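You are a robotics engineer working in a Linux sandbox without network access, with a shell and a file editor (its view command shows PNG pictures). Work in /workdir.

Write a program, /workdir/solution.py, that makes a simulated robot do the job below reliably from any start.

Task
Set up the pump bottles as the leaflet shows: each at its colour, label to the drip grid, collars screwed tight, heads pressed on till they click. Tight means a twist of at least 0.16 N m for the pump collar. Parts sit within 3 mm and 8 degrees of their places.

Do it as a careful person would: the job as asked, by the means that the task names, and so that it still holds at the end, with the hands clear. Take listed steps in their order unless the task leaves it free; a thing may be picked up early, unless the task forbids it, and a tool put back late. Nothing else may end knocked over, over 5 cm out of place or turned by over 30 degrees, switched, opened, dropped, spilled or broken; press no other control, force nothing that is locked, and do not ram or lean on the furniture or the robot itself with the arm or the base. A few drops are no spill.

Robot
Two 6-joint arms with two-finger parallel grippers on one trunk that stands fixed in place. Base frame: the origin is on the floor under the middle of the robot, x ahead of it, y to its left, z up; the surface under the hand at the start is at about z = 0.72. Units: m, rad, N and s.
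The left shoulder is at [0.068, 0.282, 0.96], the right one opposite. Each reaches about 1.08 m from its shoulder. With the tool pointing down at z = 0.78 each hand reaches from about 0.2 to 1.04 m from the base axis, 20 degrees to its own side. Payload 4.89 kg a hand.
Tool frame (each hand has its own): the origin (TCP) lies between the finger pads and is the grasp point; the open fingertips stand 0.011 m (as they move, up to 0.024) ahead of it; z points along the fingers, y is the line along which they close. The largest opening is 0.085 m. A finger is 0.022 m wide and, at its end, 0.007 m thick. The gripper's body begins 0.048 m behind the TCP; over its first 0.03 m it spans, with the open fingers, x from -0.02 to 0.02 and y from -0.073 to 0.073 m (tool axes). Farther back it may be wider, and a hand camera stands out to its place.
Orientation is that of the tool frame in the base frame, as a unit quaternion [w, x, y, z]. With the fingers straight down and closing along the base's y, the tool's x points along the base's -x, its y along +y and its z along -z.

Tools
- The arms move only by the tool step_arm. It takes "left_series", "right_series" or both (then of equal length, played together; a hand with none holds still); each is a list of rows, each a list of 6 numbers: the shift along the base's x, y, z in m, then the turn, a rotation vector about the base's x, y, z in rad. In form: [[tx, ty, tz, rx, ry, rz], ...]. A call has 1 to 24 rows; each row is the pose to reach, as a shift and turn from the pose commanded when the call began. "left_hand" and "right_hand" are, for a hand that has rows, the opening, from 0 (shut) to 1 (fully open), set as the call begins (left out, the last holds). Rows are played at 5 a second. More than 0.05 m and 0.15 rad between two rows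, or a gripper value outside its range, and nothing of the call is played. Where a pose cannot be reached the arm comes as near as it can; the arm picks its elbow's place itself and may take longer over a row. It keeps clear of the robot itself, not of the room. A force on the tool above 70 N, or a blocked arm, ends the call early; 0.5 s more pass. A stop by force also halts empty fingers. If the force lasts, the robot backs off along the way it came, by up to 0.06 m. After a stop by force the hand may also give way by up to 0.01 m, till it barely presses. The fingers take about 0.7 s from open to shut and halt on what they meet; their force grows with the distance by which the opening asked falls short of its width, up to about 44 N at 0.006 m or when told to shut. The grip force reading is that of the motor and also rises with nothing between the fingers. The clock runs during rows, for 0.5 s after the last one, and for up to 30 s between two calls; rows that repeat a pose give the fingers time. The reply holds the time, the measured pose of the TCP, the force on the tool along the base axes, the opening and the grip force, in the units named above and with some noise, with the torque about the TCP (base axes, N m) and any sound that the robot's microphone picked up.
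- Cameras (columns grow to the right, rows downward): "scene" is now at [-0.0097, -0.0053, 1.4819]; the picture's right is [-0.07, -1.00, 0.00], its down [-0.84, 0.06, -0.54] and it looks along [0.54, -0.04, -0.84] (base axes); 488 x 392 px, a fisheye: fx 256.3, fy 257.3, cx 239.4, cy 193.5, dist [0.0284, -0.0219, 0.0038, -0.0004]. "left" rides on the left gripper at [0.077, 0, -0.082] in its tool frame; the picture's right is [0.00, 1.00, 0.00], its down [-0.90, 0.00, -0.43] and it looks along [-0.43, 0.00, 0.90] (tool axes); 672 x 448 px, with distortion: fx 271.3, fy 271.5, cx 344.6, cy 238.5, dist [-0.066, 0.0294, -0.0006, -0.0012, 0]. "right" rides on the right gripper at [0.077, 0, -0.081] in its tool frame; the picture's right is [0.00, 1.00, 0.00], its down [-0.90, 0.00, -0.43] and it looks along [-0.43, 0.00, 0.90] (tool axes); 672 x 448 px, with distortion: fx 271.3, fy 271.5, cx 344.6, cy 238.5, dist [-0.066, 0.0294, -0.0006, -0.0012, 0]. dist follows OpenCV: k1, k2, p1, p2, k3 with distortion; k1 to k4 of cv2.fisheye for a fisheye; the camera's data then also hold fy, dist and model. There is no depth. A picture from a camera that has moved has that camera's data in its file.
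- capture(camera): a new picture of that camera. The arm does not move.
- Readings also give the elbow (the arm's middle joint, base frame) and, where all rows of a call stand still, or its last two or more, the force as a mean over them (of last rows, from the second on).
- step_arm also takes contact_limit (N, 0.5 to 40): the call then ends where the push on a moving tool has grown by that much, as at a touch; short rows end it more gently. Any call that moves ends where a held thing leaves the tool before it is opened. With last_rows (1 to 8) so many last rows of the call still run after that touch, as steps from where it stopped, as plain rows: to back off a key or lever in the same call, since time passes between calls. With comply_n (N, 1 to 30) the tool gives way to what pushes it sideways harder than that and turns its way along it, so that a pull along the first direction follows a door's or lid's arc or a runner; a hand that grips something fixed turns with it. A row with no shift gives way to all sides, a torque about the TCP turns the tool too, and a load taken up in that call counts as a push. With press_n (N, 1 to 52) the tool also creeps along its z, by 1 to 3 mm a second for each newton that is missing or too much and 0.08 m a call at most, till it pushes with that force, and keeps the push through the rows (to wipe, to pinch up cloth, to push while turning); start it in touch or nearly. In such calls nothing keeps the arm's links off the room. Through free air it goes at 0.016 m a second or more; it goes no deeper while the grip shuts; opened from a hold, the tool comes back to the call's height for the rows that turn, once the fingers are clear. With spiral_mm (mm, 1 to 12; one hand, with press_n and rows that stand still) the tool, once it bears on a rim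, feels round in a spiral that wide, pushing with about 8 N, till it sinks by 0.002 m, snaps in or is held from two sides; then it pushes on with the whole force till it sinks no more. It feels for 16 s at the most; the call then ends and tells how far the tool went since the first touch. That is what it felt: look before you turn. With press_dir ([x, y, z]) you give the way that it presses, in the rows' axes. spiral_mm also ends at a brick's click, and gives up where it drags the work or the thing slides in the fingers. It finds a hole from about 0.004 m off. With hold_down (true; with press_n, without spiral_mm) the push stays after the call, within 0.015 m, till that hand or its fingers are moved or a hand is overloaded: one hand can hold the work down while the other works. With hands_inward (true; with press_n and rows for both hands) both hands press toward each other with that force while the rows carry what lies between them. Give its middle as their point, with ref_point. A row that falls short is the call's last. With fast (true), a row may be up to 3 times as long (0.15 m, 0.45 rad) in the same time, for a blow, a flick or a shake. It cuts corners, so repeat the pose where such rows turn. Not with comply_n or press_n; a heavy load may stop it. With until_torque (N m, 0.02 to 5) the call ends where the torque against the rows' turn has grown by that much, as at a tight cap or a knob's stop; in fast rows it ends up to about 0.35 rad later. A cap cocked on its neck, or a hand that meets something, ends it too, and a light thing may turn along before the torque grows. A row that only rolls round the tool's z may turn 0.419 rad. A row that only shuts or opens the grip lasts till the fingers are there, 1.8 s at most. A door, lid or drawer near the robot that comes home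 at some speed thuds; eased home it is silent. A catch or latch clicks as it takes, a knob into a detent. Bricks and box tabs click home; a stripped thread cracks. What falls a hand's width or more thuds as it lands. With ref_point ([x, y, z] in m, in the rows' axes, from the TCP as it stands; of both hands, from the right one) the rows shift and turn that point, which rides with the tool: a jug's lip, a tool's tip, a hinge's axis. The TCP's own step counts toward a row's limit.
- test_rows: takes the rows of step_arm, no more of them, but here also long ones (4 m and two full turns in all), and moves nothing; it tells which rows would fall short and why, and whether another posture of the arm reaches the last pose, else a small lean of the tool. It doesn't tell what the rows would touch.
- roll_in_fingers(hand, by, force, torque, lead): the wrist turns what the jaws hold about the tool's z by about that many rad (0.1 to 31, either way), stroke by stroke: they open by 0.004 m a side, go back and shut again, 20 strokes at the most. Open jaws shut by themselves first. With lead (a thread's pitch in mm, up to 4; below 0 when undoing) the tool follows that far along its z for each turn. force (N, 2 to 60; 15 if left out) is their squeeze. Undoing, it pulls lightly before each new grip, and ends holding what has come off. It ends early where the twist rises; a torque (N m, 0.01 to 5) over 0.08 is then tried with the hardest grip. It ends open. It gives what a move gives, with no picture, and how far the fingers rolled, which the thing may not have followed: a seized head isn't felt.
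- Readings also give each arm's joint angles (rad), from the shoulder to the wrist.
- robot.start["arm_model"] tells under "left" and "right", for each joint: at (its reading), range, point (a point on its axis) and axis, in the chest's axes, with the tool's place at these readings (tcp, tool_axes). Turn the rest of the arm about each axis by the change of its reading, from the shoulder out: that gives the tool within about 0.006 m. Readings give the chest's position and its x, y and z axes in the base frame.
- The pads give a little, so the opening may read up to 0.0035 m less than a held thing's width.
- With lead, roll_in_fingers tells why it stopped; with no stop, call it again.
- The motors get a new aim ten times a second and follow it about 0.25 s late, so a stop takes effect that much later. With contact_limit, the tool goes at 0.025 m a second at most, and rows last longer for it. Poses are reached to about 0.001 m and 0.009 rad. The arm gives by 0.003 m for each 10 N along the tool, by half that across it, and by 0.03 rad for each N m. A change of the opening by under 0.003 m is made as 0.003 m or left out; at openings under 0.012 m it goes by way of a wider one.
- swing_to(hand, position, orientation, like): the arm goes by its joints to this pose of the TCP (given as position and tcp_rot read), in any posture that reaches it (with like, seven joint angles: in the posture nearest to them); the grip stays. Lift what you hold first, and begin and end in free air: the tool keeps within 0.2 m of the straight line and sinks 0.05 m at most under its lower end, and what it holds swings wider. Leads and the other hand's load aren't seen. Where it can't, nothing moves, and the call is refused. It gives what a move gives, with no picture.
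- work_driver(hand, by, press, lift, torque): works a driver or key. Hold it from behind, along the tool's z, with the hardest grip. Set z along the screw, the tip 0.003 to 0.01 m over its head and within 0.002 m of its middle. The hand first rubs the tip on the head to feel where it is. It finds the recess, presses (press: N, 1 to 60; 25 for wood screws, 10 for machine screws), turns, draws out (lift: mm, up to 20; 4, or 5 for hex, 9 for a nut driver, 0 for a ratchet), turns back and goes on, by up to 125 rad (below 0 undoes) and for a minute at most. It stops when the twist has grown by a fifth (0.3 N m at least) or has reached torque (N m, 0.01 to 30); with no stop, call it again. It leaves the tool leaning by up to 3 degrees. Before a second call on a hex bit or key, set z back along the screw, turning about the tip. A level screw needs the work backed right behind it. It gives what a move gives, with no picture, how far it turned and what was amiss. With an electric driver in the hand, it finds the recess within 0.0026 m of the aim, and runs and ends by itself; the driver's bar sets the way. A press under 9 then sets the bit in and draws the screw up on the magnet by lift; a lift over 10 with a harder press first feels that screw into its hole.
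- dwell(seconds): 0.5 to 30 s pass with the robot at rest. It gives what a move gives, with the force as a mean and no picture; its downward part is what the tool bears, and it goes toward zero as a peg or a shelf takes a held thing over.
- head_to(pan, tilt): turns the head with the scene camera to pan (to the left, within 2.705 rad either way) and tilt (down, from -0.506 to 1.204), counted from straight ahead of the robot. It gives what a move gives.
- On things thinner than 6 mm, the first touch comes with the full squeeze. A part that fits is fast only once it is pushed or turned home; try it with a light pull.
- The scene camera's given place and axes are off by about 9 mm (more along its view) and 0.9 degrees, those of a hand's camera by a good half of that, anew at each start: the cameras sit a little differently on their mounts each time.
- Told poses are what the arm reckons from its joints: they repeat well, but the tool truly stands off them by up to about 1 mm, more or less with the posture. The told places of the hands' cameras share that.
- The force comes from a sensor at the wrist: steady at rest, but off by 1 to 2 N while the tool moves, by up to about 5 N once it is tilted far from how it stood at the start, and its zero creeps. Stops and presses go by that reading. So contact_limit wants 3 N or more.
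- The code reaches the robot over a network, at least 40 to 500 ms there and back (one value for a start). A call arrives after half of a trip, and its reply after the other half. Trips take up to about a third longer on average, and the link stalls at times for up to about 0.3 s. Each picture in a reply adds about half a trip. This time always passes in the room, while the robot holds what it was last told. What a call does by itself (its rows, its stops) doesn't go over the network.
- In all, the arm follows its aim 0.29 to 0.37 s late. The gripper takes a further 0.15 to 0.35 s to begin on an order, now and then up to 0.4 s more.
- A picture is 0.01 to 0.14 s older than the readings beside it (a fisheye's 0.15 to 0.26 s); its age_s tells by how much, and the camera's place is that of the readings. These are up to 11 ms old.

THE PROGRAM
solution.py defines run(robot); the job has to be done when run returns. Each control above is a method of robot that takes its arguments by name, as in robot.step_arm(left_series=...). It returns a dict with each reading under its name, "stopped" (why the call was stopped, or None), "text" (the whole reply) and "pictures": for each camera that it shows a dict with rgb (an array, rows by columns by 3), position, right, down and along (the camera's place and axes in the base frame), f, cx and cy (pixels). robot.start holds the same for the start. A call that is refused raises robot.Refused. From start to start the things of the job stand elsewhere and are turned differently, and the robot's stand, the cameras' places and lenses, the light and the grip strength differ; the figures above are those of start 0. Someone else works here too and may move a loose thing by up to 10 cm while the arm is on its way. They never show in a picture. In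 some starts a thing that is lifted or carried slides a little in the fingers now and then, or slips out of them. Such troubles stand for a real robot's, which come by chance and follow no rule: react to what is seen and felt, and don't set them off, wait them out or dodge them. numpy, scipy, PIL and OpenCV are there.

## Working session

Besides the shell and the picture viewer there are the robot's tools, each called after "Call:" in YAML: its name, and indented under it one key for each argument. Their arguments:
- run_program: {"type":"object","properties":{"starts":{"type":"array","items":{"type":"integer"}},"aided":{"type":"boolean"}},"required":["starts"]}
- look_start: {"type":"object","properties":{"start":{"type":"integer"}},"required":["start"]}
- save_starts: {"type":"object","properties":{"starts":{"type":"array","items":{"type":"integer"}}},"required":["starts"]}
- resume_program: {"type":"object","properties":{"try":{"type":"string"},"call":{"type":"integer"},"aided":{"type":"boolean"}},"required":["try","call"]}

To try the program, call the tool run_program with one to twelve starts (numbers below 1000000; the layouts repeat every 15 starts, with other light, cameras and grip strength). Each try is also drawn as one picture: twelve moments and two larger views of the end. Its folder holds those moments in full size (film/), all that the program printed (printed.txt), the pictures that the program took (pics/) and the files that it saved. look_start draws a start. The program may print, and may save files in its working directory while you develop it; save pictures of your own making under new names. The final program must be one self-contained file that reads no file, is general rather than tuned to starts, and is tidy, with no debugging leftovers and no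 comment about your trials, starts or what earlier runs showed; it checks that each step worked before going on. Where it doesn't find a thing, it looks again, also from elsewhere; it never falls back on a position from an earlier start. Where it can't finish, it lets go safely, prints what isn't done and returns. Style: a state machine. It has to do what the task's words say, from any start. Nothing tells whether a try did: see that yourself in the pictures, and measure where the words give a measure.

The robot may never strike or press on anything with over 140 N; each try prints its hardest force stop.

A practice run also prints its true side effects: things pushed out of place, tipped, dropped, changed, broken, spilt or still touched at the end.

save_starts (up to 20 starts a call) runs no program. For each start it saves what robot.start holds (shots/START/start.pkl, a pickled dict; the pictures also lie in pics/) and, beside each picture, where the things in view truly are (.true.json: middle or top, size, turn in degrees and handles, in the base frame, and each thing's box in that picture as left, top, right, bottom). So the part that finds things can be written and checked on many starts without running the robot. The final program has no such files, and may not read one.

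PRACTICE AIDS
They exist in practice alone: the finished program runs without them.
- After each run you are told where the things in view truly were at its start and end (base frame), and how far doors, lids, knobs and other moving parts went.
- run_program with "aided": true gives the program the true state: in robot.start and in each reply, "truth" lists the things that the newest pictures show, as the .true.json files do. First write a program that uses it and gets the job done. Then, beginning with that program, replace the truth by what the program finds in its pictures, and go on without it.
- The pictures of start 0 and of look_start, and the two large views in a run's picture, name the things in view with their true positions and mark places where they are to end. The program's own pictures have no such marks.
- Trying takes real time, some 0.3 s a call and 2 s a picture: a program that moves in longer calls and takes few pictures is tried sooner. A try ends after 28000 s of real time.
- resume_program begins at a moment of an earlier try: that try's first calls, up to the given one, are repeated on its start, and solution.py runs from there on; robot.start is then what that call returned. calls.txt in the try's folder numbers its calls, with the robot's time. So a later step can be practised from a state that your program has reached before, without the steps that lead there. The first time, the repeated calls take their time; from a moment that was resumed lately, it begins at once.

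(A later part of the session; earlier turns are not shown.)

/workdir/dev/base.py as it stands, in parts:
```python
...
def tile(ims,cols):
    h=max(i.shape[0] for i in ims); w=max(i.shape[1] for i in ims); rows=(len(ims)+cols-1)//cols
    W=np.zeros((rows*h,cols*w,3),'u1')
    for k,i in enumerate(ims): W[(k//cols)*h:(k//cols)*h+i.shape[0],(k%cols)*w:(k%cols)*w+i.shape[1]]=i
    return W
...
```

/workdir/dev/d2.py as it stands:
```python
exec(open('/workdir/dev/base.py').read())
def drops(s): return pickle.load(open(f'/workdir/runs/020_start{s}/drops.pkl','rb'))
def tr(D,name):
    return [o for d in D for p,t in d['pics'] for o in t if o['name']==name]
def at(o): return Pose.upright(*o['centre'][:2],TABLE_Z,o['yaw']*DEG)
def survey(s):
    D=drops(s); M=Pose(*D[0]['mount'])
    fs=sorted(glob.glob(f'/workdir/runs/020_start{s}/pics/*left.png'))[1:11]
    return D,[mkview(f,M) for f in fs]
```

```bash
cd /workdir && sed -n 1,300p src/f_job.py
```

```text
# ----------------------------------------------------------------------------------------------
# How each kind of thing is taken, and where it goes
# ----------------------------------------------------------------------------------------------

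@dataclass(eq=False)
class Kind:
    """Lengths are in mm and angles in degrees; of several choices the first are liked best."""
    name: str
    shape: Shape
    look: Look
    period: float           # the turn after which it looks the same
    width: float            # between the pads
    tips: tuple             # how far above its origin the fingertips stay: low, or high enough for a tray's rim
    headings: tuple         # of the tool, in the thing's frame
    lift: float             # how far it is drawn straight up
    entry: float            # how far above its seat it begins to go on or in
    loose_at: float = 0     # how far above its seat it may stop while it isn't fastened
    tilts: tuple = (0, 5, -5, 10, -10, 15, 20, 25, 30, 35, 40)

    @property
    def gape(self):
        """The opening with which the fingers come and go."""
        return (self.width + 9) * MM

    def grip(self, heading=90, tilt=0, tips=None):
        """The tool's pose in the thing's frame."""
        axes, slope = tool_axes(heading * DEG, tilt * DEG), np.sin(tilt * DEG)
        point = EZ * ((tips or self.tips[0]) + 11 * abs(slope)) + turn(EZ * heading * DEG) @ EX * 9 * slope
        return Pose(point * MM - axes[:, 2] * fingertip(self.width * MM), axes)

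    def rolled(self, pose):
        """The poses that look different to which it can roll between the pads."""
        return [pose @ Pose().spun(spin * DEG) for spin in (range(-40, 41, 10) if self.period == 360 else (0,))]

    def turned_like(self, pose, other):
        """Of the poses that look the same, the one that is turned most like the other."""
        change = wrap(pose.yaw - other.yaw)
        return pose.spun(wrap(change, self.period * DEG) - change)


ROUND = 0.01
GRID_KIND = Kind("drip grid", GRID, GRID_LOOK, period=180, width=36, tips=(7, 11.7), headings=(180,), lift=30, entry=4.6)
BOTTLE_KINDS = {colour: Kind(f"{colour} bottle", BOTTLE, bottle_look(colour), period=360, width=24, tips=(99.5,),
                             headings=(130, 115, 145, 100, 160, 85, 175, 70, 190, 45, 215), lift=30,
                             entry=STAND_TOP - STAND_FLOOR, tilts=tuple(range(20, 66, 5))) for colour in COLOURS}
INSERT_KIND = Kind("insert", INSERT, INSERT_LOOK, period=ROUND, width=14, tips=(4.5,), headings=(90,), lift=95, entry=84)
COLLAR_KIND = Kind("collar", COLLAR, COLLAR_LOOK, period=ROUND, width=32, tips=(3, 11.9), headings=(90,), lift=25,
                   entry=STEM_TOP - COLLAR_SEAT, loose_at=THREAD_START - COLLAR_SEAT)
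HEAD_KIND = Kind("head", HEAD, HEAD_LOOK, period=360, width=21, tips=(2, 12.5), headings=(90, 75, 105, 60, 120), lift=25,
                 entry=STEM_TOP - HEAD_SEAT, loose_at=5)
KINDS = (GRID_KIND, *BOTTLE_KINDS.values(), INSERT_KIND, COLLAR_KIND, HEAD_KIND)


@dataclass(eq=False)
class Thing:
    kind: Kind
    pose: Pose


@dataclass(eq=False)
class Step:
    """One thing to be put in its place. The place is in the stand's frame, the seat is that far above it (mm)."""
    name: str
    kind: Kind
    place: Pose
    height: float = 0.0
    fastened: bool = False
    done: bool = False

    @property
    def seat(self):
        return self.place.raised(self.height * MM)


def leaflet_steps(tab_colours):
    pockets = {colour: Pose(np.array([x, POCKET_Y, STAND_FLOOR]) * MM) for colour, x in zip(tab_colours, POCKET_X)}
    steps = [Step("drip grid in its frame", GRID_KIND, Pose(np.array([0, GRID_Y, STAND_FLOOR]) * MM))]
    steps += [Step(f"{colour} bottle at its tab", BOTTLE_KINDS[colour], place) for colour, place in pockets.items()]
    for kind, height, how in ((INSERT_KIND, BOTTLE_HEIGHT, "in"), (COLLAR_KIND, COLLAR_SEAT, "tight on"),
                              (HEAD_KIND, HEAD_SEAT, "clicked onto")):
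        steps += [Step(f"{kind.name} {how} the {colour} bottle", kind, place, height) for colour, place in pockets.items()]
    return steps


def clearance(opening, tool, obstacles):
    """The least room, up to 20 mm, between the obstacles and the gripper on its way to a pose and from it."""
    gripper = gripper_shape(opening, True)
    points = np.vstack([pose.at(shape.skin) for shape, pose in obstacles])
    points = points[points[:, 2] > tool.at(gripper.skin)[:, 2].min()]
    points = points[np.linalg.norm(points - tool.p, axis=1) < 0.25]
    way = (tool, backed(tool, 0.03), backed(tool, 0.06), tool.raised(0.04))
    return min(-gripper.depth(pose.local(points)).max(initial=-20 * MM) for pose in way)


def plan_grip(thing, seat, obstacles, shunned):
    """The best way to take a thing to its seat: its pose, turned as it will be seated, and the grip."""
    kind = thing.kind
    choices = []
    for (h, heading), (t, tilt), (k, tips) in itertools.product(*map(enumerate, (kind.headings, kind.tilts, kind.tips))):
        grip = kind.grip(heading, tilt, tips)
        for pose in (thing.pose.spun(spin * DEG) for spin in np.arange(0, 360, max(kind.period, 15))):
            take, put = pose @ grip, seat @ grip
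            if all(map(reachable, (take, take.raised(kind.lift * MM), put, put.raised((kind.entry + 10) * MM)))):
                failures = sum(take.distance(other) < 4 * MM and take.angle(other) < 0.4 for other in shunned)
                choices.append((0.4 * h + 0.5 * t + 2.3 * k + abs(roll_of(take)) + 4 * failures, pose, grip))
    best = (np.inf, None, None)
    for cost, pose, grip in sorted(choices, key=lambda choice: choice[0]):
        if cost > best[0]:
            break
        room = clearance(kind.gape, pose @ grip, obstacles)
        cost += max(12 - room / MM, 0) ** 2 / 8
        if room > 0 and cost < best[0] and clearance(kind.gape, seat @ grip, obstacles) > 1 * MM:
            best = (cost, pose, grip)
    return best[1:]


# ----------------------------------------------------------------------------------------------
# The job
# ----------------------------------------------------------------------------------------------

DOWN = [0, 0, -1]
CLEAR_Z = 1.08                  # of the TCP, above everything on the table
TABLE_CIRCLE = (0.7, 0.1), 0.6  # the part of the table that the arm can serve
MOST_VISITS = 12                # of one state for one step
SEEN = 0.42                     # the share of a thing's edges that tells that it is at its seat
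TIGHT = 0.27                    # N m, with a margin over the twist that is asked
STROKE_END = 2.6                # of the wrist's last joint, either way


class State(enum.Enum):
    PARK = enum.auto()
    SURVEY = enum.auto()
    CALIBRATE = enum.auto()
    TAKE_STOCK = enum.auto()
    CHOOSE = enum.auto()
    LOOK_AROUND = enum.auto()
    APPROACH = enum.auto()
    GRASP = enum.auto()
    CARRY = enum.auto()
    SEAT = enum.auto()
    VERIFY = enum.auto()
    TIGHTEN = enum.auto()
    ALIGN = enum.auto()
    PRESS = enum.auto()
    RECOVER = enum.auto()
    INSPECT = enum.auto()
    GIVE_UP = enum.auto()
    DONE = enum.auto()


class Job:
    """Each state has the method of its name, which returns the next state."""

    def __init__(self, robot):
        self.robot, self.arm = robot, Arm(robot, "left")
        self.visits = Counter()
        self.views = []         # of the last survey
        self.stand = None       # its pose
        self.holes = []         # of the rack: where inserts were seen to hang, the latest first
        self.loose = []         # the things that lie about
        self.steps = []
        self.step = None        # the one in hand
        self.thing = None       # the thing for that step
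        self.grip = None        # the tool's pose in that thing's frame
        self.holding = False
        self.shunned = []       # poses of the tool at which a grasp failed

    def run(self):
        state = State.PARK
        while state is not State.DONE:
            self.visits[state] += 1
            if self.visits[state] > MOST_VISITS:
                state = State.GIVE_UP
            try:
                state = getattr(self, state.name.lower())()
            except (Stopped, self.robot.Refused) as trouble:
                print(f"Interrupted in {state.name}: {trouble}")
                state = State.DONE if state is State.GIVE_UP else State.RECOVER
        undone = [step.name for step in self.steps if not step.done] if self.steps else ["all; the stand wasn't found"]
        print("Not done: " + "; ".join(undone) if undone else "The pump bottles are set up.")

    # ---- what is known

    def assembly(self):
        """The stand with all that is in its place."""
        return Assembly([(STAND, Pose())] + [(step.kind.shape, step.seat) for step in self.steps if step.done])

    def rack(self):
        """Its shape and pose, once both its outer holes are known."""
        return [(RACK, Pose.upright(*(a + b) / 2, np.arctan2(*(b - a)[1::-1])))
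                for a, b in itertools.combinations(self.holes, 2) if abs(np.linalg.norm(a - b) / MM - RACK_SPAN) < 4][:1]

    def around(self):
        """The shapes and poses of what isn't part of the stand, without the thing being worked on."""
        return self.rack() + [(thing.kind.shape, thing.pose) for thing in self.loose if thing is not self.thing]

    def obstacles(self):
        return [(shape, self.stand @ place) for shape, place in self.assembly().parts] + self.around()

    def load(self):
        return [(self.thing.kind.shape, self.arm.pose @ self.grip.inverse())] if self.holding else []

    def safe_height(self, tool):
        """The height of the TCP at which the hand and its load pass over everything that stands."""
        top = max(pose.p[2] + shape.high[2] for shape, pose in self.obstacles())
        lowest = min(pose.at(shape.skin)[:, 2].min() - at.p[2] for at in (tool, self.arm.pose) for shape, pose in
                     [(gripper_shape(0.03, True), at)] + [(shape, at @ self.grip.inverse()) for shape, _ in self.load()])
        return max(top, TRAY_Z + BOTTLE_HEIGHT * MM) + 25 * MM - lowest

    def travel(self, goal, **options):
        self.arm.travel(goal, self.safe_height(goal), **options)

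    def still_holding(self):
        return abs(self.arm.opening - self.thing.kind.width * MM) < 4 * MM

    def search(self, kind, views, centre, radius):
        """Add the things of a kind that show within a circle, as many as are still missing."""
        missing = sum(step.kind is kind and not step.done for step in self.steps)
        missing -= sum(thing.kind is kind for thing in self.loose)
        if missing > 0:
            poses = [fit.pose for fit in find(kind.look, views, centre, radius, self.obstacles())[:missing]]
            self.loose += [Thing(kind, pose) for pose in poses]
            if kind is INSERT_KIND:
                self.holes = [pose.p for pose in poses] + self.holes

    def follow_stand(self, view):
        """Bring the stand's pose up to date; tells whether it was seen."""
        look, hiding = replace(STAND_LOOK, shape=self.assembly(), support=0.5), self.around() + self.load()
        fits = [fit_shape(look.shape, self.stand, [view], standing(self.stand), screens=hiding)]
        if fits[0].support < 0.76 or fits[0].count < 150:
            fits = find(look, [view], self.stand.p, 0.15, hiding, hints=[fits[0].pose])
        if fits:
            self.stand = Pose.upright(*fits[0].pose.p, fits[0].pose.yaw)
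        return bool(fits)

    def follow_load(self, view):
        """Bring the grip up to date: the thing may have slid, swung or rolled between the pads."""
        (shape, held), = self.load()
        ahead, across, along = self.arm.pose.R.T
        pads = self.arm.pose.at(EZ * 18 * MM)

        def fit(pose, play, reaches):
            return fit_shape(shape, pose, [view], [
                slide(ahead, max(play, 0.7) * MM), slide(across, 0.5 * MM), slide(along, play * MM),
                swing(across, pads, 1.5 * play * DEG), swing(ahead, pads, 0.3 * DEG),
                swing(pose.R[:, 2], pose.p, 5 * DEG)], reaches)

        firm = fit(held, 0.25, (3, 2, 1.5))
        moved = [fit(pose, *search) for pose in self.thing.kind.rolled(held)
                 for search in ((0.7, (5, 3, 2, 1.5)), (2.5, (9, 6, 4, 2, 1.5)))]
        best = max(moved, key=lambda other: other.support)
        best = best if best.support > firm.support + 0.08 else firm
        if best.support > 0.4:
            self.grip = best.pose.inverse() @ self.arm.pose

    def seat_in(self, step, view, screens):
        """Where a step's thing belongs; a bottle has a little play in its pocket."""
        place = self.stand @ step.place
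        stack = [(other.kind.shape, Pose(EZ * other.height * MM)) for other in self.steps
                 if other.done and other.place is step.place and other is not step]
        if stack:
            others = [(shape, pose) for shape, pose in self.obstacles() if pose.level_distance(place) > 5 * MM]
            fit = fit_shape(Assembly(stack), place, [view], standing(place, 0.7 * MM, 0.2 * MM), (3, 2, 1.5),
                            others + screens)
            if fit.support > 0.5 and fit.pose.distance(place) < 2.5 * MM:
                place = Pose(fit.pose.p, place.R)
        return place.raised(step.height * MM)

    def examine(self, step):
        """Look for a step's thing at or a little above its seat, from other sides too if need be."""
        kind, sightings = step.kind, []
        for heading in (90, 130, 50):
            above = Pose((self.stand @ step.seat).p, tool_axes(self.stand.yaw + heading * DEG))
            self.travel(within_reach(above.raised(self.safe_height(above) - above.p[2])), opening=FULL_OPENING)
            view = self.arm.look()
            self.follow_stand(view)
            seat = self.stand @ step.seat
            seat = self.seat_in(step, view, [(kind.shape, seat), (kind.shape, seat.raised(kind.loose_at * MM))])
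            hiding = [(shape, pose.raised(-1.2 * MM)) for shape, pose in self.obstacles()
                      if shape is not kind.shape or pose.distance(seat) > 5 * MM]
            for pose in (pose.raised(height * MM) for pose in kind.rolled(seat) for height in (0, 4.5, 9)):
                freedoms = standing(pose, 0.2 * MM, 3 * MM) + [swing(axis, pose.p, 0.5 * DEG) for axis in (EX, EY)]
                sightings.append((seat, fit_shape(kind.shape, pose, [view], freedoms, screens=hiding)))
            if max(fit.support for _, fit in sightings) > 0.55:
                break
        return max(sightings, key=lambda sighting: sighting[1].evidence)

    # ---- getting to know the table

    def park(self):
        spare = Arm(self.robot, "right")
        spare.move(spare.pose.raised(1.1 - spare.pose.p[2]), Pose((0.35, -0.55, 1.1), spare.pose.R))
        return State.SURVEY

    def survey(self):
        """Take pictures of the whole table, each time from other places, and find the stand in them."""
        aside = (0, 10, -8)[(self.visits[State.SURVEY] - 1) % 3]
        self.views = []
```

```bash
cd /workdir && sed -n 300,600p src/f_job.py; cat dev/trace.py; cat dev/drop0.py; cat dev/edit.py
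```

```text
        self.views = []
        for radius, tilt, bearings in ((0.58, 0, (5, -25, -55)), (0.78, 15, (-55, -25, 5))):
            for bearing in (np.array(bearings) + aside) * DEG:
                point = (*(SHOULDER + turn(EZ * bearing) @ EX * radius)[:2], CLEAR_Z)
                self.arm.travel(Pose(point, tool_axes(bearing, tilt * DEG)), CLEAR_Z,
                                opening=None if self.holding else FULL_OPENING)
                self.views.append(self.arm.look())
                self.views[-1].screens += self.load()
        look, freedoms = replace(STAND_LOOK, shape=self.assembly()), standing if self.steps else adrift
        fits = [fit for view in self.views for fit in find(look, [view], *TABLE_CIRCLE, freedoms=freedoms)]
        if not fits:
            return State.SURVEY
        pose = max(fits, key=lambda fit: fit.evidence).pose
        self.stand = Pose.upright(*pose.p[:2], TABLE_Z, pose.yaw)
        return State.CALIBRATE if not self.steps else State.CARRY if self.holding else State.TAKE_STOCK

    def calibrate(self):
        """Look at the stand from several sides to learn how the camera sits, and read its tabs."""
        close = []
        for heading, tilt in ((160, 0), (90, 25), (25, 0), (90, -10)):
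            middle = self.stand.at(EZ * 25 * MM)
            self.travel(self.arm.vantage(middle, self.stand.yaw + heading * DEG, tilt * DEG, 0.24))
            close.append(self.arm.look())
        fit = calibrate_mount(self.views + close, self.stand)
        if fit.support < 0.65:
            return State.SURVEY
        self.stand, self.arm.mount = fit.pose, close[0].mount
        tabs = self.stand.at(np.array(TABS) * MM)
        self.steps = leaflet_steps(max(itertools.permutations(COLOURS), key=lambda colours: sum(
            view.feature(colour, tab).sum() for view in close for colour, tab in zip(colours, tabs))))
        return State.TAKE_STOCK

    def take_stock(self):
        self.loose, self.thing = [], None
        for kind in KINDS:
            self.search(kind, self.views, *TABLE_CIRCLE)
        complete = len(self.loose) == sum(not step.done for step in self.steps)
        return State.CHOOSE if complete or self.visits[State.TAKE_STOCK] > 1 else State.SURVEY

    def look_around(self):
        """The thing isn't where it was last known: look at that place from two sides."""
        kind, place = self.thing.kind, self.thing.pose
        self.loose, self.thing = [thing for thing in self.loose if thing is not self.thing], None
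        middle = np.r_[place.p[:2], kind.look.floors[0] + kind.shape.high[2]]
        views = []
        for aside in (-35, 35):
            heading = posture(Pose(middle, tool_axes(0)))[0] + aside * DEG
            self.travel(self.arm.vantage(middle, heading, 0, 0.3), opening=FULL_OPENING)
            views.append(self.arm.look())
        self.follow_stand(views[-1])
        self.search(kind, views, middle, 0.2)
        return State.CHOOSE

    # ---- taking a thing to its place

    def choose(self):
        """Take the leaflet's next step with the nearest thing that it can use."""
        waiting = [step for step in self.steps if not step.done]
        if not waiting:
            return State.INSPECT
        pairs = [(step, thing) for step in waiting for thing in self.loose
                 if thing.kind is step.kind and step.kind.shape is waiting[0].kind.shape]
        if not pairs:
            return State.SURVEY
        self.step, self.thing = min(pairs, key=lambda pair: np.linalg.norm(pair[1].pose.p - SHOULDER))
        return State.APPROACH

    def approach(self):
        """Hover over the thing and see whether it is still there."""
        thing, kind = self.thing, self.thing.kind
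        pose, self.grip = plan_grip(thing, self.stand @ self.step.seat, self.obstacles(), self.shunned)
        if pose is None:
            print(f"No way to take the {kind.name} where it stands.")
            return State.LOOK_AROUND
        take = pose @ self.grip
        self.travel(within_reach(backed(take, max(self.safe_height(take) - take.p[2], 0.04))), opening=kind.gape)
        self.views = [self.arm.look()]
        fits = find(kind.look, self.views, pose.p, 0.13, self.obstacles(), hints=[pose])
        if not fits:
            return State.LOOK_AROUND
        thing.pose = kind.turned_like(min((fit.pose for fit in fits), key=pose.distance), pose)
        return State.GRASP if thing.pose.distance(pose) < 6 * MM and thing.pose.angle(pose) < 12 * DEG else State.APPROACH

    def grasp(self):
        """Look again from just above the thing; then come down, shut the fingers and lift it."""
        arm, thing, kind = self.arm, self.thing, self.thing.kind
        take = thing.pose @ self.grip
        free = arm.move(backed(take, kind.shape.high[2] + (10 - kind.tips[0]) * MM), stride=8 * MM, contact_limit=5)
        view = arm.look()
        near, both = (fit_shape(kind.look.shape, thing.pose, views, standing(thing.pose, height=2 * MM),
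                                screens=self.obstacles()) for views in ([view], self.views + [view]))
        if free and near.support > 0.5 and both.support > 0.5 and both.pose.distance(thing.pose) < 6 * MM:
            thing.pose = kind.turned_like(both.pose, thing.pose)
            sag = min((z - thing.pose.p[2] for z in kind.look.floors), key=abs)
            thing.pose = thing.pose.raised(0.7 * sag if abs(sag) < 1.5 * MM else 0)
            take = thing.pose @ self.grip
            free = arm.move(take, stride=4 * MM, contact_limit=5)
            if free:
                self.grip = thing.pose.inverse() @ arm.pose
                arm.set_fingers(0)
                self.holding = self.still_holding()
                if self.holding:
                    arm.move(arm.pose.raised(kind.lift * MM), stride=15 * MM, rest=0)
                    return State.CARRY
                arm.set_fingers(kind.gape)
        if not free:
            self.shunned.append(take)
        arm.move(backed(arm.pose, 0.04))
        return State.APPROACH

    def carry(self):
        """Bring the thing high over its seat and see whether the stand is still there."""
        put = self.stand @ self.step.seat @ self.grip
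        self.travel(within_reach(put.raised(self.safe_height(put) - put.p[2])))
        if not self.still_holding():
            return State.RECOVER
        view, before = self.arm.look(), self.stand
        self.follow_load(view)
        if not self.follow_stand(view):
            return State.SURVEY
        return State.SEAT if self.stand.distance(before) < 15 * MM else State.CARRY

    def seat(self):
        """Line the thing up just over its seat, lower it until it touches, and let go if it is in."""
        arm, kind = self.arm, self.step.kind
        arm.move((self.stand @ self.step.seat @ self.grip).raised((kind.entry + 10) * MM))
        view, before = arm.look(), self.stand
        self.follow_load(view)
        if not self.follow_stand(view) or self.stand.distance(before) > 6 * MM:
            return State.CARRY
        seat = self.seat_in(self.step, view, self.load())
        put = seat @ self.grip
        arm.move(put.raised((kind.entry + 3) * MM), stride=4 * MM)
        free_push = arm.push

        def stands_proud(height=kind.loose_at):
            return (arm.pose.p[2] - put.p[2]) / MM > height + 2

        if kind.entry > 20:
            arm.move(put.raised((kind.loose_at + 6) * MM), stride=4 * MM, rest=0, contact_limit=4)
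        if not arm.reply["stopped"]:
            arm.move(put.raised(-3 * MM), stride=2 * MM, contact_limit=4)
        if stands_proud() and self.visits[State.SEAT] > 1 and self.still_holding():
            arm.rest(press_n=8, press_dir=DOWN, spiral_mm=2)
        if kind is HEAD_KIND and not stands_proud(kind.entry):
            for force in (12, 20):
                if not self.step.fastened:
                    arm.rest(6, press_n=force, press_dir=DOWN)
                    self.step.fastened = arm.heard_click
        if not self.still_holding():
            return State.RECOVER
        if stands_proud():
            arm.move(arm.pose.raised(put.p[2] + (kind.entry + 10) * MM - arm.pose.p[2]), stride=10 * MM)
            return State.SEAT
        arm.ease(free_push)
        arm.set_fingers(kind.gape)
        self.holding = False
        return State.VERIFY

    def verify(self):
        """Look at what was done. A collar or a head is never taken off again: the bottle would come with it."""
        step, kind = self.step, self.step.kind
        self.arm.move(backed(self.arm.pose, 0.04), stride=0.02, rest=0)
        seat, fit = self.examine(step)
        if fit.support < SEEN:
            self.thing.pose, step.fastened = seat, False
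            return State.LOOK_AROUND
        pose = self.thing.pose = kind.turned_like(fit.pose, seat)
        down = pose.p[2] + pose.lean * kind.shape.high[0] < seat.p[2] + 3.5 * MM
        if kind is HEAD_KIND and abs(wrap(pose.yaw - seat.yaw)) > 4.5 * DEG:
            self.thing.pose = Pose.upright(*seat.p[:2], pose.p[2], pose.yaw)
            return State.ALIGN
        if kind.loose_at:
            if not (step.fastened and down):
                self.thing.pose, step.fastened = seat.raised(pose.p[2] - seat.p[2]), False
                return State.TIGHTEN if kind is COLLAR_KIND else State.PRESS
        elif not down or pose.level_distance(seat) > 2.2 * MM or pose.angle(seat) > 6 * DEG:
            return State.APPROACH
        step.done = True
        self.loose.remove(self.thing)
        self.visits.clear()
        self.shunned.clear()
        return State.CHOOSE

    # ---- fastening

    def tighten(self):
        """Run the collar down in strokes with a light grip, slowly near its seat, then twist it tight."""
        arm, collar = self.arm, self.thing.pose
        wide, light = 0.042, 0.030
        take = collar.raised(1 * MM) @ COLLAR_KIND.grip()
        arm.move(take.raised(0.03), opening=wide, rest=0)
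        if not arm.move(take, stride=5 * MM, contact_limit=5):
            return State.VERIFY
        height = arm.pose.p[2]
        quick = (collar.p[2] - (self.stand @ self.step.seat).p[2] - 1.6 * MM) / THREAD_LEAD
        turned = 0.0
        while turned < 36 and not self.step.fastened:
            arm.roll(STROKE_END - arm.wrist, height - arm.pose.p[2])
            arm.move(Pose((*take.p[:2], height), arm.pose.R))
            free_push, free_twist = arm.push, arm.twist
            arm.set_fingers(light)
            seated = False
            while not seated and arm.wrist > 0.2 - STROKE_END:
                start = arm.wrist
                angle = min(start + STROKE_END, quick - turned if turned < quick - 0.1 else 0.9)
                sink = angle * THREAD_LEAD + (1 * MM if arm.push - free_push < 2 else 0)
                ran = arm.roll(-angle, -sink, 0.4 if turned < quick - 0.1 else 0.04, until_torque=0.08)
                turned += start - arm.wrist
                seated = not ran or arm.twist - free_twist > 0.12
            if seated:
                self.step.fastened = self.twist_tight(free_push, free_twist)
                turned += 1
            height = arm.pose.p[2]
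            arm.ease(free_push)
            arm.set_fingers(wide)
        return State.VERIFY

    def twist_tight(self, free_push, free_twist):
        """With the hardest grip, bearing down to steady the stand, turn in small steps; tells whether it is tight."""
        arm = self.arm
        arm.set_fingers(0)
        arm.move(arm.pose.raised(-GIVE * np.clip(7 - arm.push + free_push, 0, 7)))
        for _ in range(25):
            twist = arm.twist - free_twist
            if twist > TIGHT or arm.wrist < -2.95:
                break
            arm.roll(-0.012 if twist > 0.1 else -0.02)
        return arm.twist - free_twist > TIGHT

    def align(self):
        """Turn the head on its stem until its spout faces the grid."""
        arm, head = self.arm, self.thing.pose
        take = head.raised(2 * MM) @ HEAD_KIND.grip()
        arm.move(take.raised(0.025), opening=HEAD_KIND.gape)
        if arm.move(take, stride=4 * MM, contact_limit=5):
            arm.set_fingers(0)
            arm.roll(wrap(self.stand.yaw - head.yaw), pace=0.06, until_torque=0.15)
            arm.set_fingers(HEAD_KIND.gape)
        return State.VERIFY

    def press(self):
        """Push the head home with the shut fingertips, harder and harder until it clicks."""
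        arm, reach = self.arm, HEAD.high[2] + fingertip(0)
        touch = Pose(self.thing.pose.at(EZ * reach), tool_axes(self.stand.yaw + np.pi / 2))
        home = (self.stand @ self.step.seat).p[2] + reach
        arm.move(touch.raised(0.025), rest=0)
        arm.move(touch.raised(6 * MM), opening=0, rest=5)
        free_push = arm.push
        arm.move(touch.raised(-4 * MM), stride=2 * MM, contact_limit=4)
        for force in (20, 30, 40, 52):
            if not self.step.fastened:
                arm.rest(6, press_n=force)
                self.step.fastened = arm.heard_click or arm.pose.p[2] < home + 1.5 * MM
        arm.ease(free_push)
        return State.VERIFY

    # ---- troubles and the end

    def recover(self):
        """After a stopped move: go on with what is still held, else see where it has got to."""
        arm = self.arm
        dropped = self.holding and not self.still_holding()
        if dropped:
            self.holding = False
            self.thing.pose = arm.pose @ self.grip.inverse()
            if self.thing.pose.level_distance(self.stand @ self.step.seat) < 15 * MM:
                return State.VERIFY
        elif not self.holding and self.thing:
            arm.set_fingers(max(arm.opening, self.thing.kind.gape))
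        arm.move(within_reach(arm.pose.raised(0.04)), stride=0.02)
        return State.CARRY if self.holding else State.LOOK_AROUND if dropped else State.SURVEY

    def inspect(self):
        """See that the grid and the heads are still there, and take the hand away."""
        self.thing = None
        for step in self.steps:
            if step.kind in (GRID_KIND, HEAD_KIND) and self.examine(step)[1].support < SEEN:
                step.done = step.fastened = False
                return State.SURVEY
        self.arm.move(within_reach(self.arm.pose.raised(CLEAR_Z - self.arm.pose.p[2])))
        return State.DONE

    def give_up(self):
        """Put back what is held and take the hand away."""
        arm = self.arm
        if self.holding and self.still_holding():
            put = self.thing.pose @ self.grip
            self.travel(put.raised(self.thing.kind.lift * MM))
            arm.move(put.raised(-4 * MM), stride=3 * MM, contact_limit=4)
        if self.thing:
            arm.set_fingers(max(arm.opening, self.thing.kind.gape))
        self.holding = False
        arm.move(backed(arm.pose, 0.04), within_reach(arm.pose.raised(max(CLEAR_Z - arm.pose.p[2], 0.04))))
        return State.DONE


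def run(robot):
    Job(robot).run()


# ---- development trace (not part of the final program)
import time as _time
_log=open('trace.txt','w')
def _say(*a): print(*a,file=_log,flush=True)
def _f(p): return '%s y%.1f l%.1f'%((p.p*1e3).round(1),p.yaw/DEG,p.lean/DEG)
_names={id(v):k for k,v in list(globals().items()) if isinstance(v,Shape)}
def _nm(s): return _names.get(id(s)) or _names[id(s.parts[0][0])]+'+%d'%(len(s.parts)-1)
_quiet=[0]; _fits=[]; _depth=[0]; _n=[0]; _job=[None]
_fit_shape,_find=fit_shape,find
def fit_shape(shape,pose,*a,**k):
    f=_fit_shape(shape,pose,*a,**k)
    if not _depth[0] and not (_quiet[0] and not isinstance(shape,Assembly)): _say('    fit',_nm(shape),'d',((f.pose.p-pose.p)*1e3).round(1),(turn_of(f.pose.R@pose.R.T)/DEG).round(1),'n',f.count,'s %.2f'%f.support)
    _fits.append(f)
    return f
def find(look,views,*a,**k):
    _depth[0]+=1; t=_time.process_time(); r=_find(look,views,*a,**k); _depth[0]-=1
    _say('    find',_nm(look.shape),'%.1fs'%(_time.process_time()-t),' | '.join('%s n%d s%.2f'%(_f(f.pose),f.count,f.support) for f in r)); return r
_step,_look=Arm.step,Arm.look
def _step2(s,rows,opening=None,**o):
    try: return _step(s,rows,opening,**dict(o))
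    finally:
        _n[0]+=1; r=s.reply; extra=[l for l in r['text'].split('\n') if not l.startswith(('left_','right_','chest','head pan','clock','left joints','right joints'))]
        _say('  #%d t%.0f'%(_n[0],r['clock']),'r%d'%len(rows),'' if opening is None else 'o=%.0f'%(opening*1e3),' '.join('%s=%s'%(k[:5],v) for k,v in o.items() if k!='press_dir'),(s.pose.p*1e3).round(1),'j%.2f'%s.wrist,'F',r[s.side+'_ft_force'],'Tz %.2f'%s.twist,'o%.1f'%(s.opening*1e3),' '.join(extra).replace('(left hand)','').replace('the force on the tool changed by as much as was asked','touch')[:150])
def _look2(s):
    _n[0]+=1; _say('  #%d look'%_n[0]); return _look(s)
Arm.step,Arm.look=_step2,_look2
_plan=plan_grip
def plan_grip(thing,seat,*a):
    t=_time.process_time(); p,g=_plan(thing,seat,*a)
    if p is not None: T=p@g; _say('    plan %.1fs'%(_time.process_time()-t),_f(p),'heading %.0f tilt %.0f stretch %.3f'%(heading_of(T)/DEG,(np.pi-T.lean)/DEG,posture(T)[1]))
    return p,g
def _wrap(name):
    m=getattr(Job,name)
    def w(s):
        _job[0]=s; _say(name.upper(),s.visits[State[name.upper()]],s.step.name if s.step else ''); return m(s)
    setattr(Job,name,w)
for _s in State:
    if _s is not State.DONE: _wrap(_s.name.lower())
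_fl,_ex=Job.follow_load,Job.examine
def _fl2(s,view):
    _quiet[0]=1; _fits.clear(); a=s.load()[0][1]; _fl(s,view); b=s.load()[0][1]; _quiet[0]=0; T=s.arm.pose.R
    _say('    load',_nm(s.thing.kind.shape),'d',((b.p-a.p)@T*1e3).round(1),(turn_of(b.R@a.R.T)@T/DEG).round(1),'n',_fits[0].count,'firm %.2f best %.2f'%(_fits[0].support,max(f.support for f in _fits)))
def _ex2(s,step):
    _quiet[0]=1; seat,f=_ex(s,step); _quiet[0]=0; p=step.kind.turned_like(f.pose,seat)
    _say('    exam',_nm(step.kind.shape),'d',((p.p-seat.p)*1e3).round(1),(turn_of(p.R@seat.R.T)/DEG).round(1),'n',f.count,'s %.2f'%f.support); return seat,f
Job.follow_load,Job.examine=_fl2,_ex2


# ---- dev: drop every thing somewhere on its way and photograph it
import pickle as _pk
_rng=[None]; _data=[]
def _carry(s):
    if _rng[0] is None: _rng[0]=np.random.default_rng(int(abs(s.stand.p[0])*1e7)%100000)
    rng=_rng[0]; kind=s.thing.kind
    put=s.stand@s.step.seat@s.grip; orig=Arm.step
    def step(a,rows,opening=None,**o):
        rows=np.array(rows); k=int(rng.integers(0,max(len(rows)-4,1)))
        if k: orig(a,rows[:k])
        orig(a,rows[k:k+4]-(rows[k-1] if k else 0),opening=kind.gape)
        _say('DROPPED at row',k,'of',len(rows)); raise Stopped('x')
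    Arm.step=step
    try: s.travel(within_reach(put.raised(s.safe_height(put)-put.p[2])))
    except Stopped: pass
    Arm.step=orig; s.holding=False
    at=s.arm.pose@s.grip.inverse(); s.arm.move(within_reach(s.arm.pose.raised(0.04)))
    middle=np.r_[at.p[:2],0.735]; pics=[]
    for aside in (-35,35):
        heading=posture(Pose(middle,tool_axes(0)))[0]+aside*DEG
        s.travel(s.arm.vantage(middle,heading,0,0.3),opening=FULL_OPENING)
        r=s.robot.capture(camera='left'); pics.append((r['pictures']['left'],r.get('truth')))
    _data.append(dict(kind=kind.name,at=(at.p,at.R),pics=pics,mount=(s.arm.mount.p,s.arm.mount.R),stand=(s.stand.p,s.stand.R),holes=s.holes,loose=[(t.kind.name,t.pose.p,t.pose.R) for t in s.loose if t is not s.thing]))
    _pk.dump(_data,open('drops.pkl','wb'))
    s.steps.remove(s.step); s.loose.remove(s.thing); s.visits.clear()
    return State.CHOOSE
Job.carry=_carry
def _skip(s):
    s.steps.remove(s.step); s.loose.remove(s.thing); s.visits.clear(); _say('SKIPPED'); return State.CHOOSE
Job.look_around=_skip
import re
class F:
    def __init__(s,p): s.p='/workdir/src/'+p; s.s=open(s.p).read()
    def rep(s,a,b,n=1):
        assert s.s.count(a)==n,(a,s.s.count(a)); s.s=s.s.replace(a,b)
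    def method(s,name,new):
        m=re.search(r'(    @staticmethod\n|    @property\n)?    def %s\(.*?(?=\n    def |\n    @|\n    # ----|\n\ndef |\n\n@|\n\n[A-Zc])'%name,s.s,re.S); assert m,name
        s.s=s.s[:m.start()]+new+s.s[m.end()+(0 if new else 1):]
    def func(s,name,new):
        m=re.search(r'^def %s\(.*?(?=\n\n\n)'%name,s.s,re.S|re.M); assert m,name
        s.s=s.s[:m.start()]+new.rstrip('\n')+s.s[m.end():]
    def save(s): open(s.p,'w').write(s.s)
```

```bash
cd /workdir && mkdir -p backup && cp -r /tmp/src_019 backup/ && ls runs | tr '\n' ' '; echo; grep -l "RECOVER" runs/*/trace.txt; for f in $(grep -l "RECOVER" runs/*/trace.txt); do echo == $f; grep -B3 "^RECOVER" $f | cut -c1-220; done; cat dev/d6.py dev/base.py
```

```text
002_start1 003_start0 004_start13 005_start13 006_start13 007_start13 008_start13 009_start13 010_start13 011_start13 012_start0 012_start1 012_start2 012_start3 012_start4 012_start5 012_start6 012_start7 013_start10 013_start11 013_start12 013_start14 013_start8 013_start9 014_start0 015_start0 016_start0 016_start13 016_start3 017_start0 017_start13 018_start1 018_start2 018_start4 018_start5 018_start6 018_start7 019_start1 019_start10 019_start11 019_start12 019_start14 019_start3 019_start4 019_start6 019_start8 019_start9 020_start15 020_start17 020_start19 020_start24 
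runs/019_start1/trace.txt
runs/019_start6/trace.txt
== runs/019_start1/trace.txt
  #43 t128 r10  conta=5 [910.4 199.  850. ] j0.04 F [-0.8, 0.9, -1.0] Tz -0.01 o33.5 
  #44 t130 r1 o=0  [910.3 199.  850.3] j0.04 F [-0.6, 0.9, 0.0] Tz 0.01 o23.6 
  #45 t132 r3   [910.2 198.8 880.4] j0.04 F [-0.9, 0.7, -1.4] Tz -0.02 o0.0 stopped in row 3 : the held thing left the tool; the commanded pose is now the measured one
RECOVER 1 orange bottle at its tab
== runs/019_start6/trace.txt
  #28 t96 r3   [895.6 356.4 783.6] j0.65 F [0.2, 0.0, -0.5] Tz -0.01 o35.9 
CARRY 1 drip grid in its frame
  #29 t98 r14   [803.2 263.  900.3] j0.88 F [0.1, 0.5, -0.5] Tz -0.01 o24.8 heard: thud stopped in row 7 : the held thing left the tool; the commanded pose is now the measured one
RECOVER 1 drip grid in its frame
exec(open('/workdir/dev/d2.py').read())
TK={'drip grid':(GRID_TUMBLED,'drip grid'),'insert':(INSERT_TUMBLED,'pump insert'),'collar':(COLLAR_TUMBLED,'pump collar'),'head':(HEAD_TUMBLED,'pump head'),**{c+' bottle':(bottle_tumbled(c),c+' bottle') for c in COLOURS}}
def scene(D,i):
    d=D[i]; M=Pose(*d['mount']); V=[]
    for p,t in d['pics']:
        v=View(p,M); v.screens=[(gripper_shape(.085),v.told@CAM.inverse())]; V.append(v)
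    sc=[(STAND,Pose(*d['stand']))]+[(TRAY,at(tr(D,n)[0])) for n in ('empty bottle tray','pump parts tray')]+[(LEAFLET,at(tr(D,'pump bottle leaflet')[0])@Pose((0,-.0965,0)))]
    sc+=[(TK[n][0].shape,Pose(p,R)) for n,p,R in d['loose']]
    h=d['holes']; sc+=[(RACK, Pose.upright(*(a + b) / 2, np.arctan2(*(b - a)[1::-1]))) for a, b in itertools.combinations(h, 2) if abs(np.linalg.norm(a - b) / MM - RACK_SPAN) < 4][:1]
    return d,V,sc
if __name__=='__main__':
  only=[a for a in sys.argv[1:] if not a.isdigit()]; ims=[]
  for s in [int(a) for a in sys.argv[1:] if a.isdigit()]:
    D=drops(s)
    for i in range(len(D)):
        if only and not any(o in D[i]['kind'] for o in only): continue
        d,V,sc=scene(D,i); K,name=TK[d['kind']]; t=time.time()
        F=K.find(V,d['at'][0],0.22,sc)
        T={tuple(o['centre']):o for p,t_ in d['pics'] for o in t_ if o['name']==name}
        T=[o for c,o in T.items() if all(np.linalg.norm(np.array(c)-Pose(p,R).at(K.shape.middle))>.01 for n,p,R in d['loose'])]
        out=[]
        for f in F[:4]:
            m=f.pose.at(K.shape.middle); e=[np.linalg.norm(m-o['centre']) for o in T]+[9]; k=int(np.argmin(e))
            out.append('s%.2f n%d l%.0f'%(f.support,f.count,f.pose.lean/DEG)+(' (%.0fmm l%d)'%(e[k]*1e3,T[k]['tilt']) if e[k]<.03 else ' FALSE'))
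        print(s,i,d['kind'][:6],'%.0fs'%(time.time()-t),'true',[o['tilt'] for o in T],' | '.join(out),flush=True)
        for f in F[:1]: ims+=[cv2.resize(draw(v,[(K.shape,f.pose,sc)],4,'auto'),(200,200)) for v in V if len(v.outline(K.shape,f.pose,sc)[0])]
  cv2.imwrite('/tmp/m.png',tile(ims,8)[...,::-1])
import sys,glob,os,json,pickle,time
sys.path.insert(0,'/workdir/dev')
for _f in sorted(glob.glob('/workdir/src/[a-e]_*.py')): exec(open(_f).read())
from util import load,save
def fmt(p): return '%s yaw %.2f lean %.2f'%((p.p*1e3).round(2),p.yaw/DEG,p.lean/DEG)
CAM=Pose([0.07675,0,-0.0814],Rotation.from_matrix(np.array([[0,1,0],[-0.9026,0,-0.4305],[-0.4305,0,0.9026]]).T).as_matrix())
def mkview(path,mount=Pose(),w=0.085):
    v=View(load(path),mount); v.screens=[(gripper_shape(w),v.told@CAM.inverse())]; return v
def tile(ims,cols):
    h=max(i.shape[0] for i in ims); w=max(i.shape[1] for i in ims); rows=(len(ims)+cols-1)//cols
    W=np.zeros((rows*h,cols*w,3),'u1')
    for k,i in enumerate(ims): W[(k//cols)*h:(k//cols)*h+i.shape[0],(k%cols)*w:(k%cols)*w+i.shape[1]]=i
    return W
def draw(view,items,scale=3,crop=None):
    im=cv2.resize(view.rgb.astype('u1'),None,fx=scale,fy=scale,interpolation=cv2.INTER_CUBIC); allp=[]
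    for it in items:
        pts,px,nr=view.outline(it[0],it[1],it[2] if len(it)>2 else ())
        if not len(px): continue
        allp.append(px); off,st=view.find_edges(px,nr,1.5)
        for p,o,s in zip(px,off,st):
            q=(p+0.5)*scale-0.5
            cv2.circle(im,(int(q[0]*8),int(q[1]*8)),7,(0,255,0) if abs(o)<0.8 and s>7 else (255,0,0),-1,cv2.LINE_AA,3)
    if crop=='auto' and allp:
        a=np.vstack(allp); lo=np.maximum(a.min(0)-12,0).astype(int); hi=(a.max(0)+12).astype(int); crop=(*lo,*hi)
    if crop is not None and crop!='auto': im=im[crop[1]*scale:crop[3]*scale,crop[0]*scale:crop[2]*scale]
    return im
M13=Pose(np.array([-1.46,1.66,-3.3])*MM,turn(np.array([-0.18,-0.06,-0.89])*DEG))
def runpic(run,call):
    """picture file of the look with this call number in the trace"""
    d=glob.glob(f'/workdir/runs/{run}*')[0]
    looks=[int(l.split()[0][1:]) for l in open(d+'/trace.txt') if l.rstrip().endswith(' look')]
    return sorted(glob.glob(d+'/pics/*left.png'),key=lambda p:int(os.path.basename(p).split('_')[0]))[1:][looks.index(int(call))]
import re
def mount(s):
    if s==13: return M13
    mp,mR,sp,sR=pickle.load(open(f'/tmp/mo{s}.pkl','rb')); return Pose(mp,mR)
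def looks(run,pat):
    L=open(f'/workdir/runs/{run}/trace.txt').read().split('\n')
    return [[int(m.split()[0][1:]) for m in L[i+1:i+7] if m.endswith(' look')][0] for i,l in enumerate(L) if re.match(pat,l)]
```

```bash
cd /workdir && cat dev/d2.py; python3 dev/d6.py 15 17 19 24 bottle; python3 - <<'E'
exec(open('/workdir/dev/d6.py').read().split("if __name__")[0])
ims=[]
for s,i in ((15,2),(15,3),(24,1),(24,3)):
    D=drops(s); d=D[i]; print(s,i,d['kind'],d['at'][0].round(3),[(o['centre'],o['tilt']) for o in d['pics'][0][1] if o['name']==d['kind']])
    ims+=[p['rgb'] for p,t in d['pics']]
cv2.imwrite('/tmp/m.png',cv2.resize(tile(ims,2),None,fx=.75,fy=.75,interpolation=cv2.INTER_AREA)[...,::-1])
E
```

```text
exec(open('/workdir/dev/base.py').read())
def drops(s): return pickle.load(open(f'/workdir/runs/020_start{s}/drops.pkl','rb'))
def tr(D,name):
    return [o for d in D for p,t in d['pics'] for o in t if o['name']==name]
def at(o): return Pose.upright(*o['centre'][:2],TABLE_Z,o['yaw']*DEG)
def survey(s):
    D=drops(s); M=Pose(*D[0]['mount'])
    fs=sorted(glob.glob(f'/workdir/runs/020_start{s}/pics/*left.png'))[1:11]
    return D,[mkview(f,M) for f in fs]
15 1 orange 4s true [90] s0.96 n377 l91 (1mm l90)
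15 2 teal b 4s true [90] 
15 3 purple 3s true [90] 
17 1 orange 6s true [90] s0.94 n224 l90 (1mm l90)
17 2 teal b 3s true [0] 
17 3 purple 4s true [90] s0.95 n185 l91 (1mm l90)
19 1 orange 4s true [0] 
19 2 teal b 3s true [0] 
19 3 purple 4s true [97] s0.96 n200 l98 (1mm l97)
24 1 orange 4s true [90] 
24 2 teal b 4s true [90] s0.95 n342 l91 (1mm l90)
24 3 purple 3s true [90] 
15 2 teal bottle [0.873 0.234 0.869] [([1.008, 0.337, 0.746], 90)]
15 3 purple bottle [0.894 0.201 0.869] [([0.899, 0.337, 0.76], 90)]
24 1 orange bottle [0.754 0.007 0.869] [([0.861, -0.05, 0.742], 90)]
24 3 purple bottle [0.927 0.158 0.869] [([1.167, 0.17, 0.749], 90)]
```

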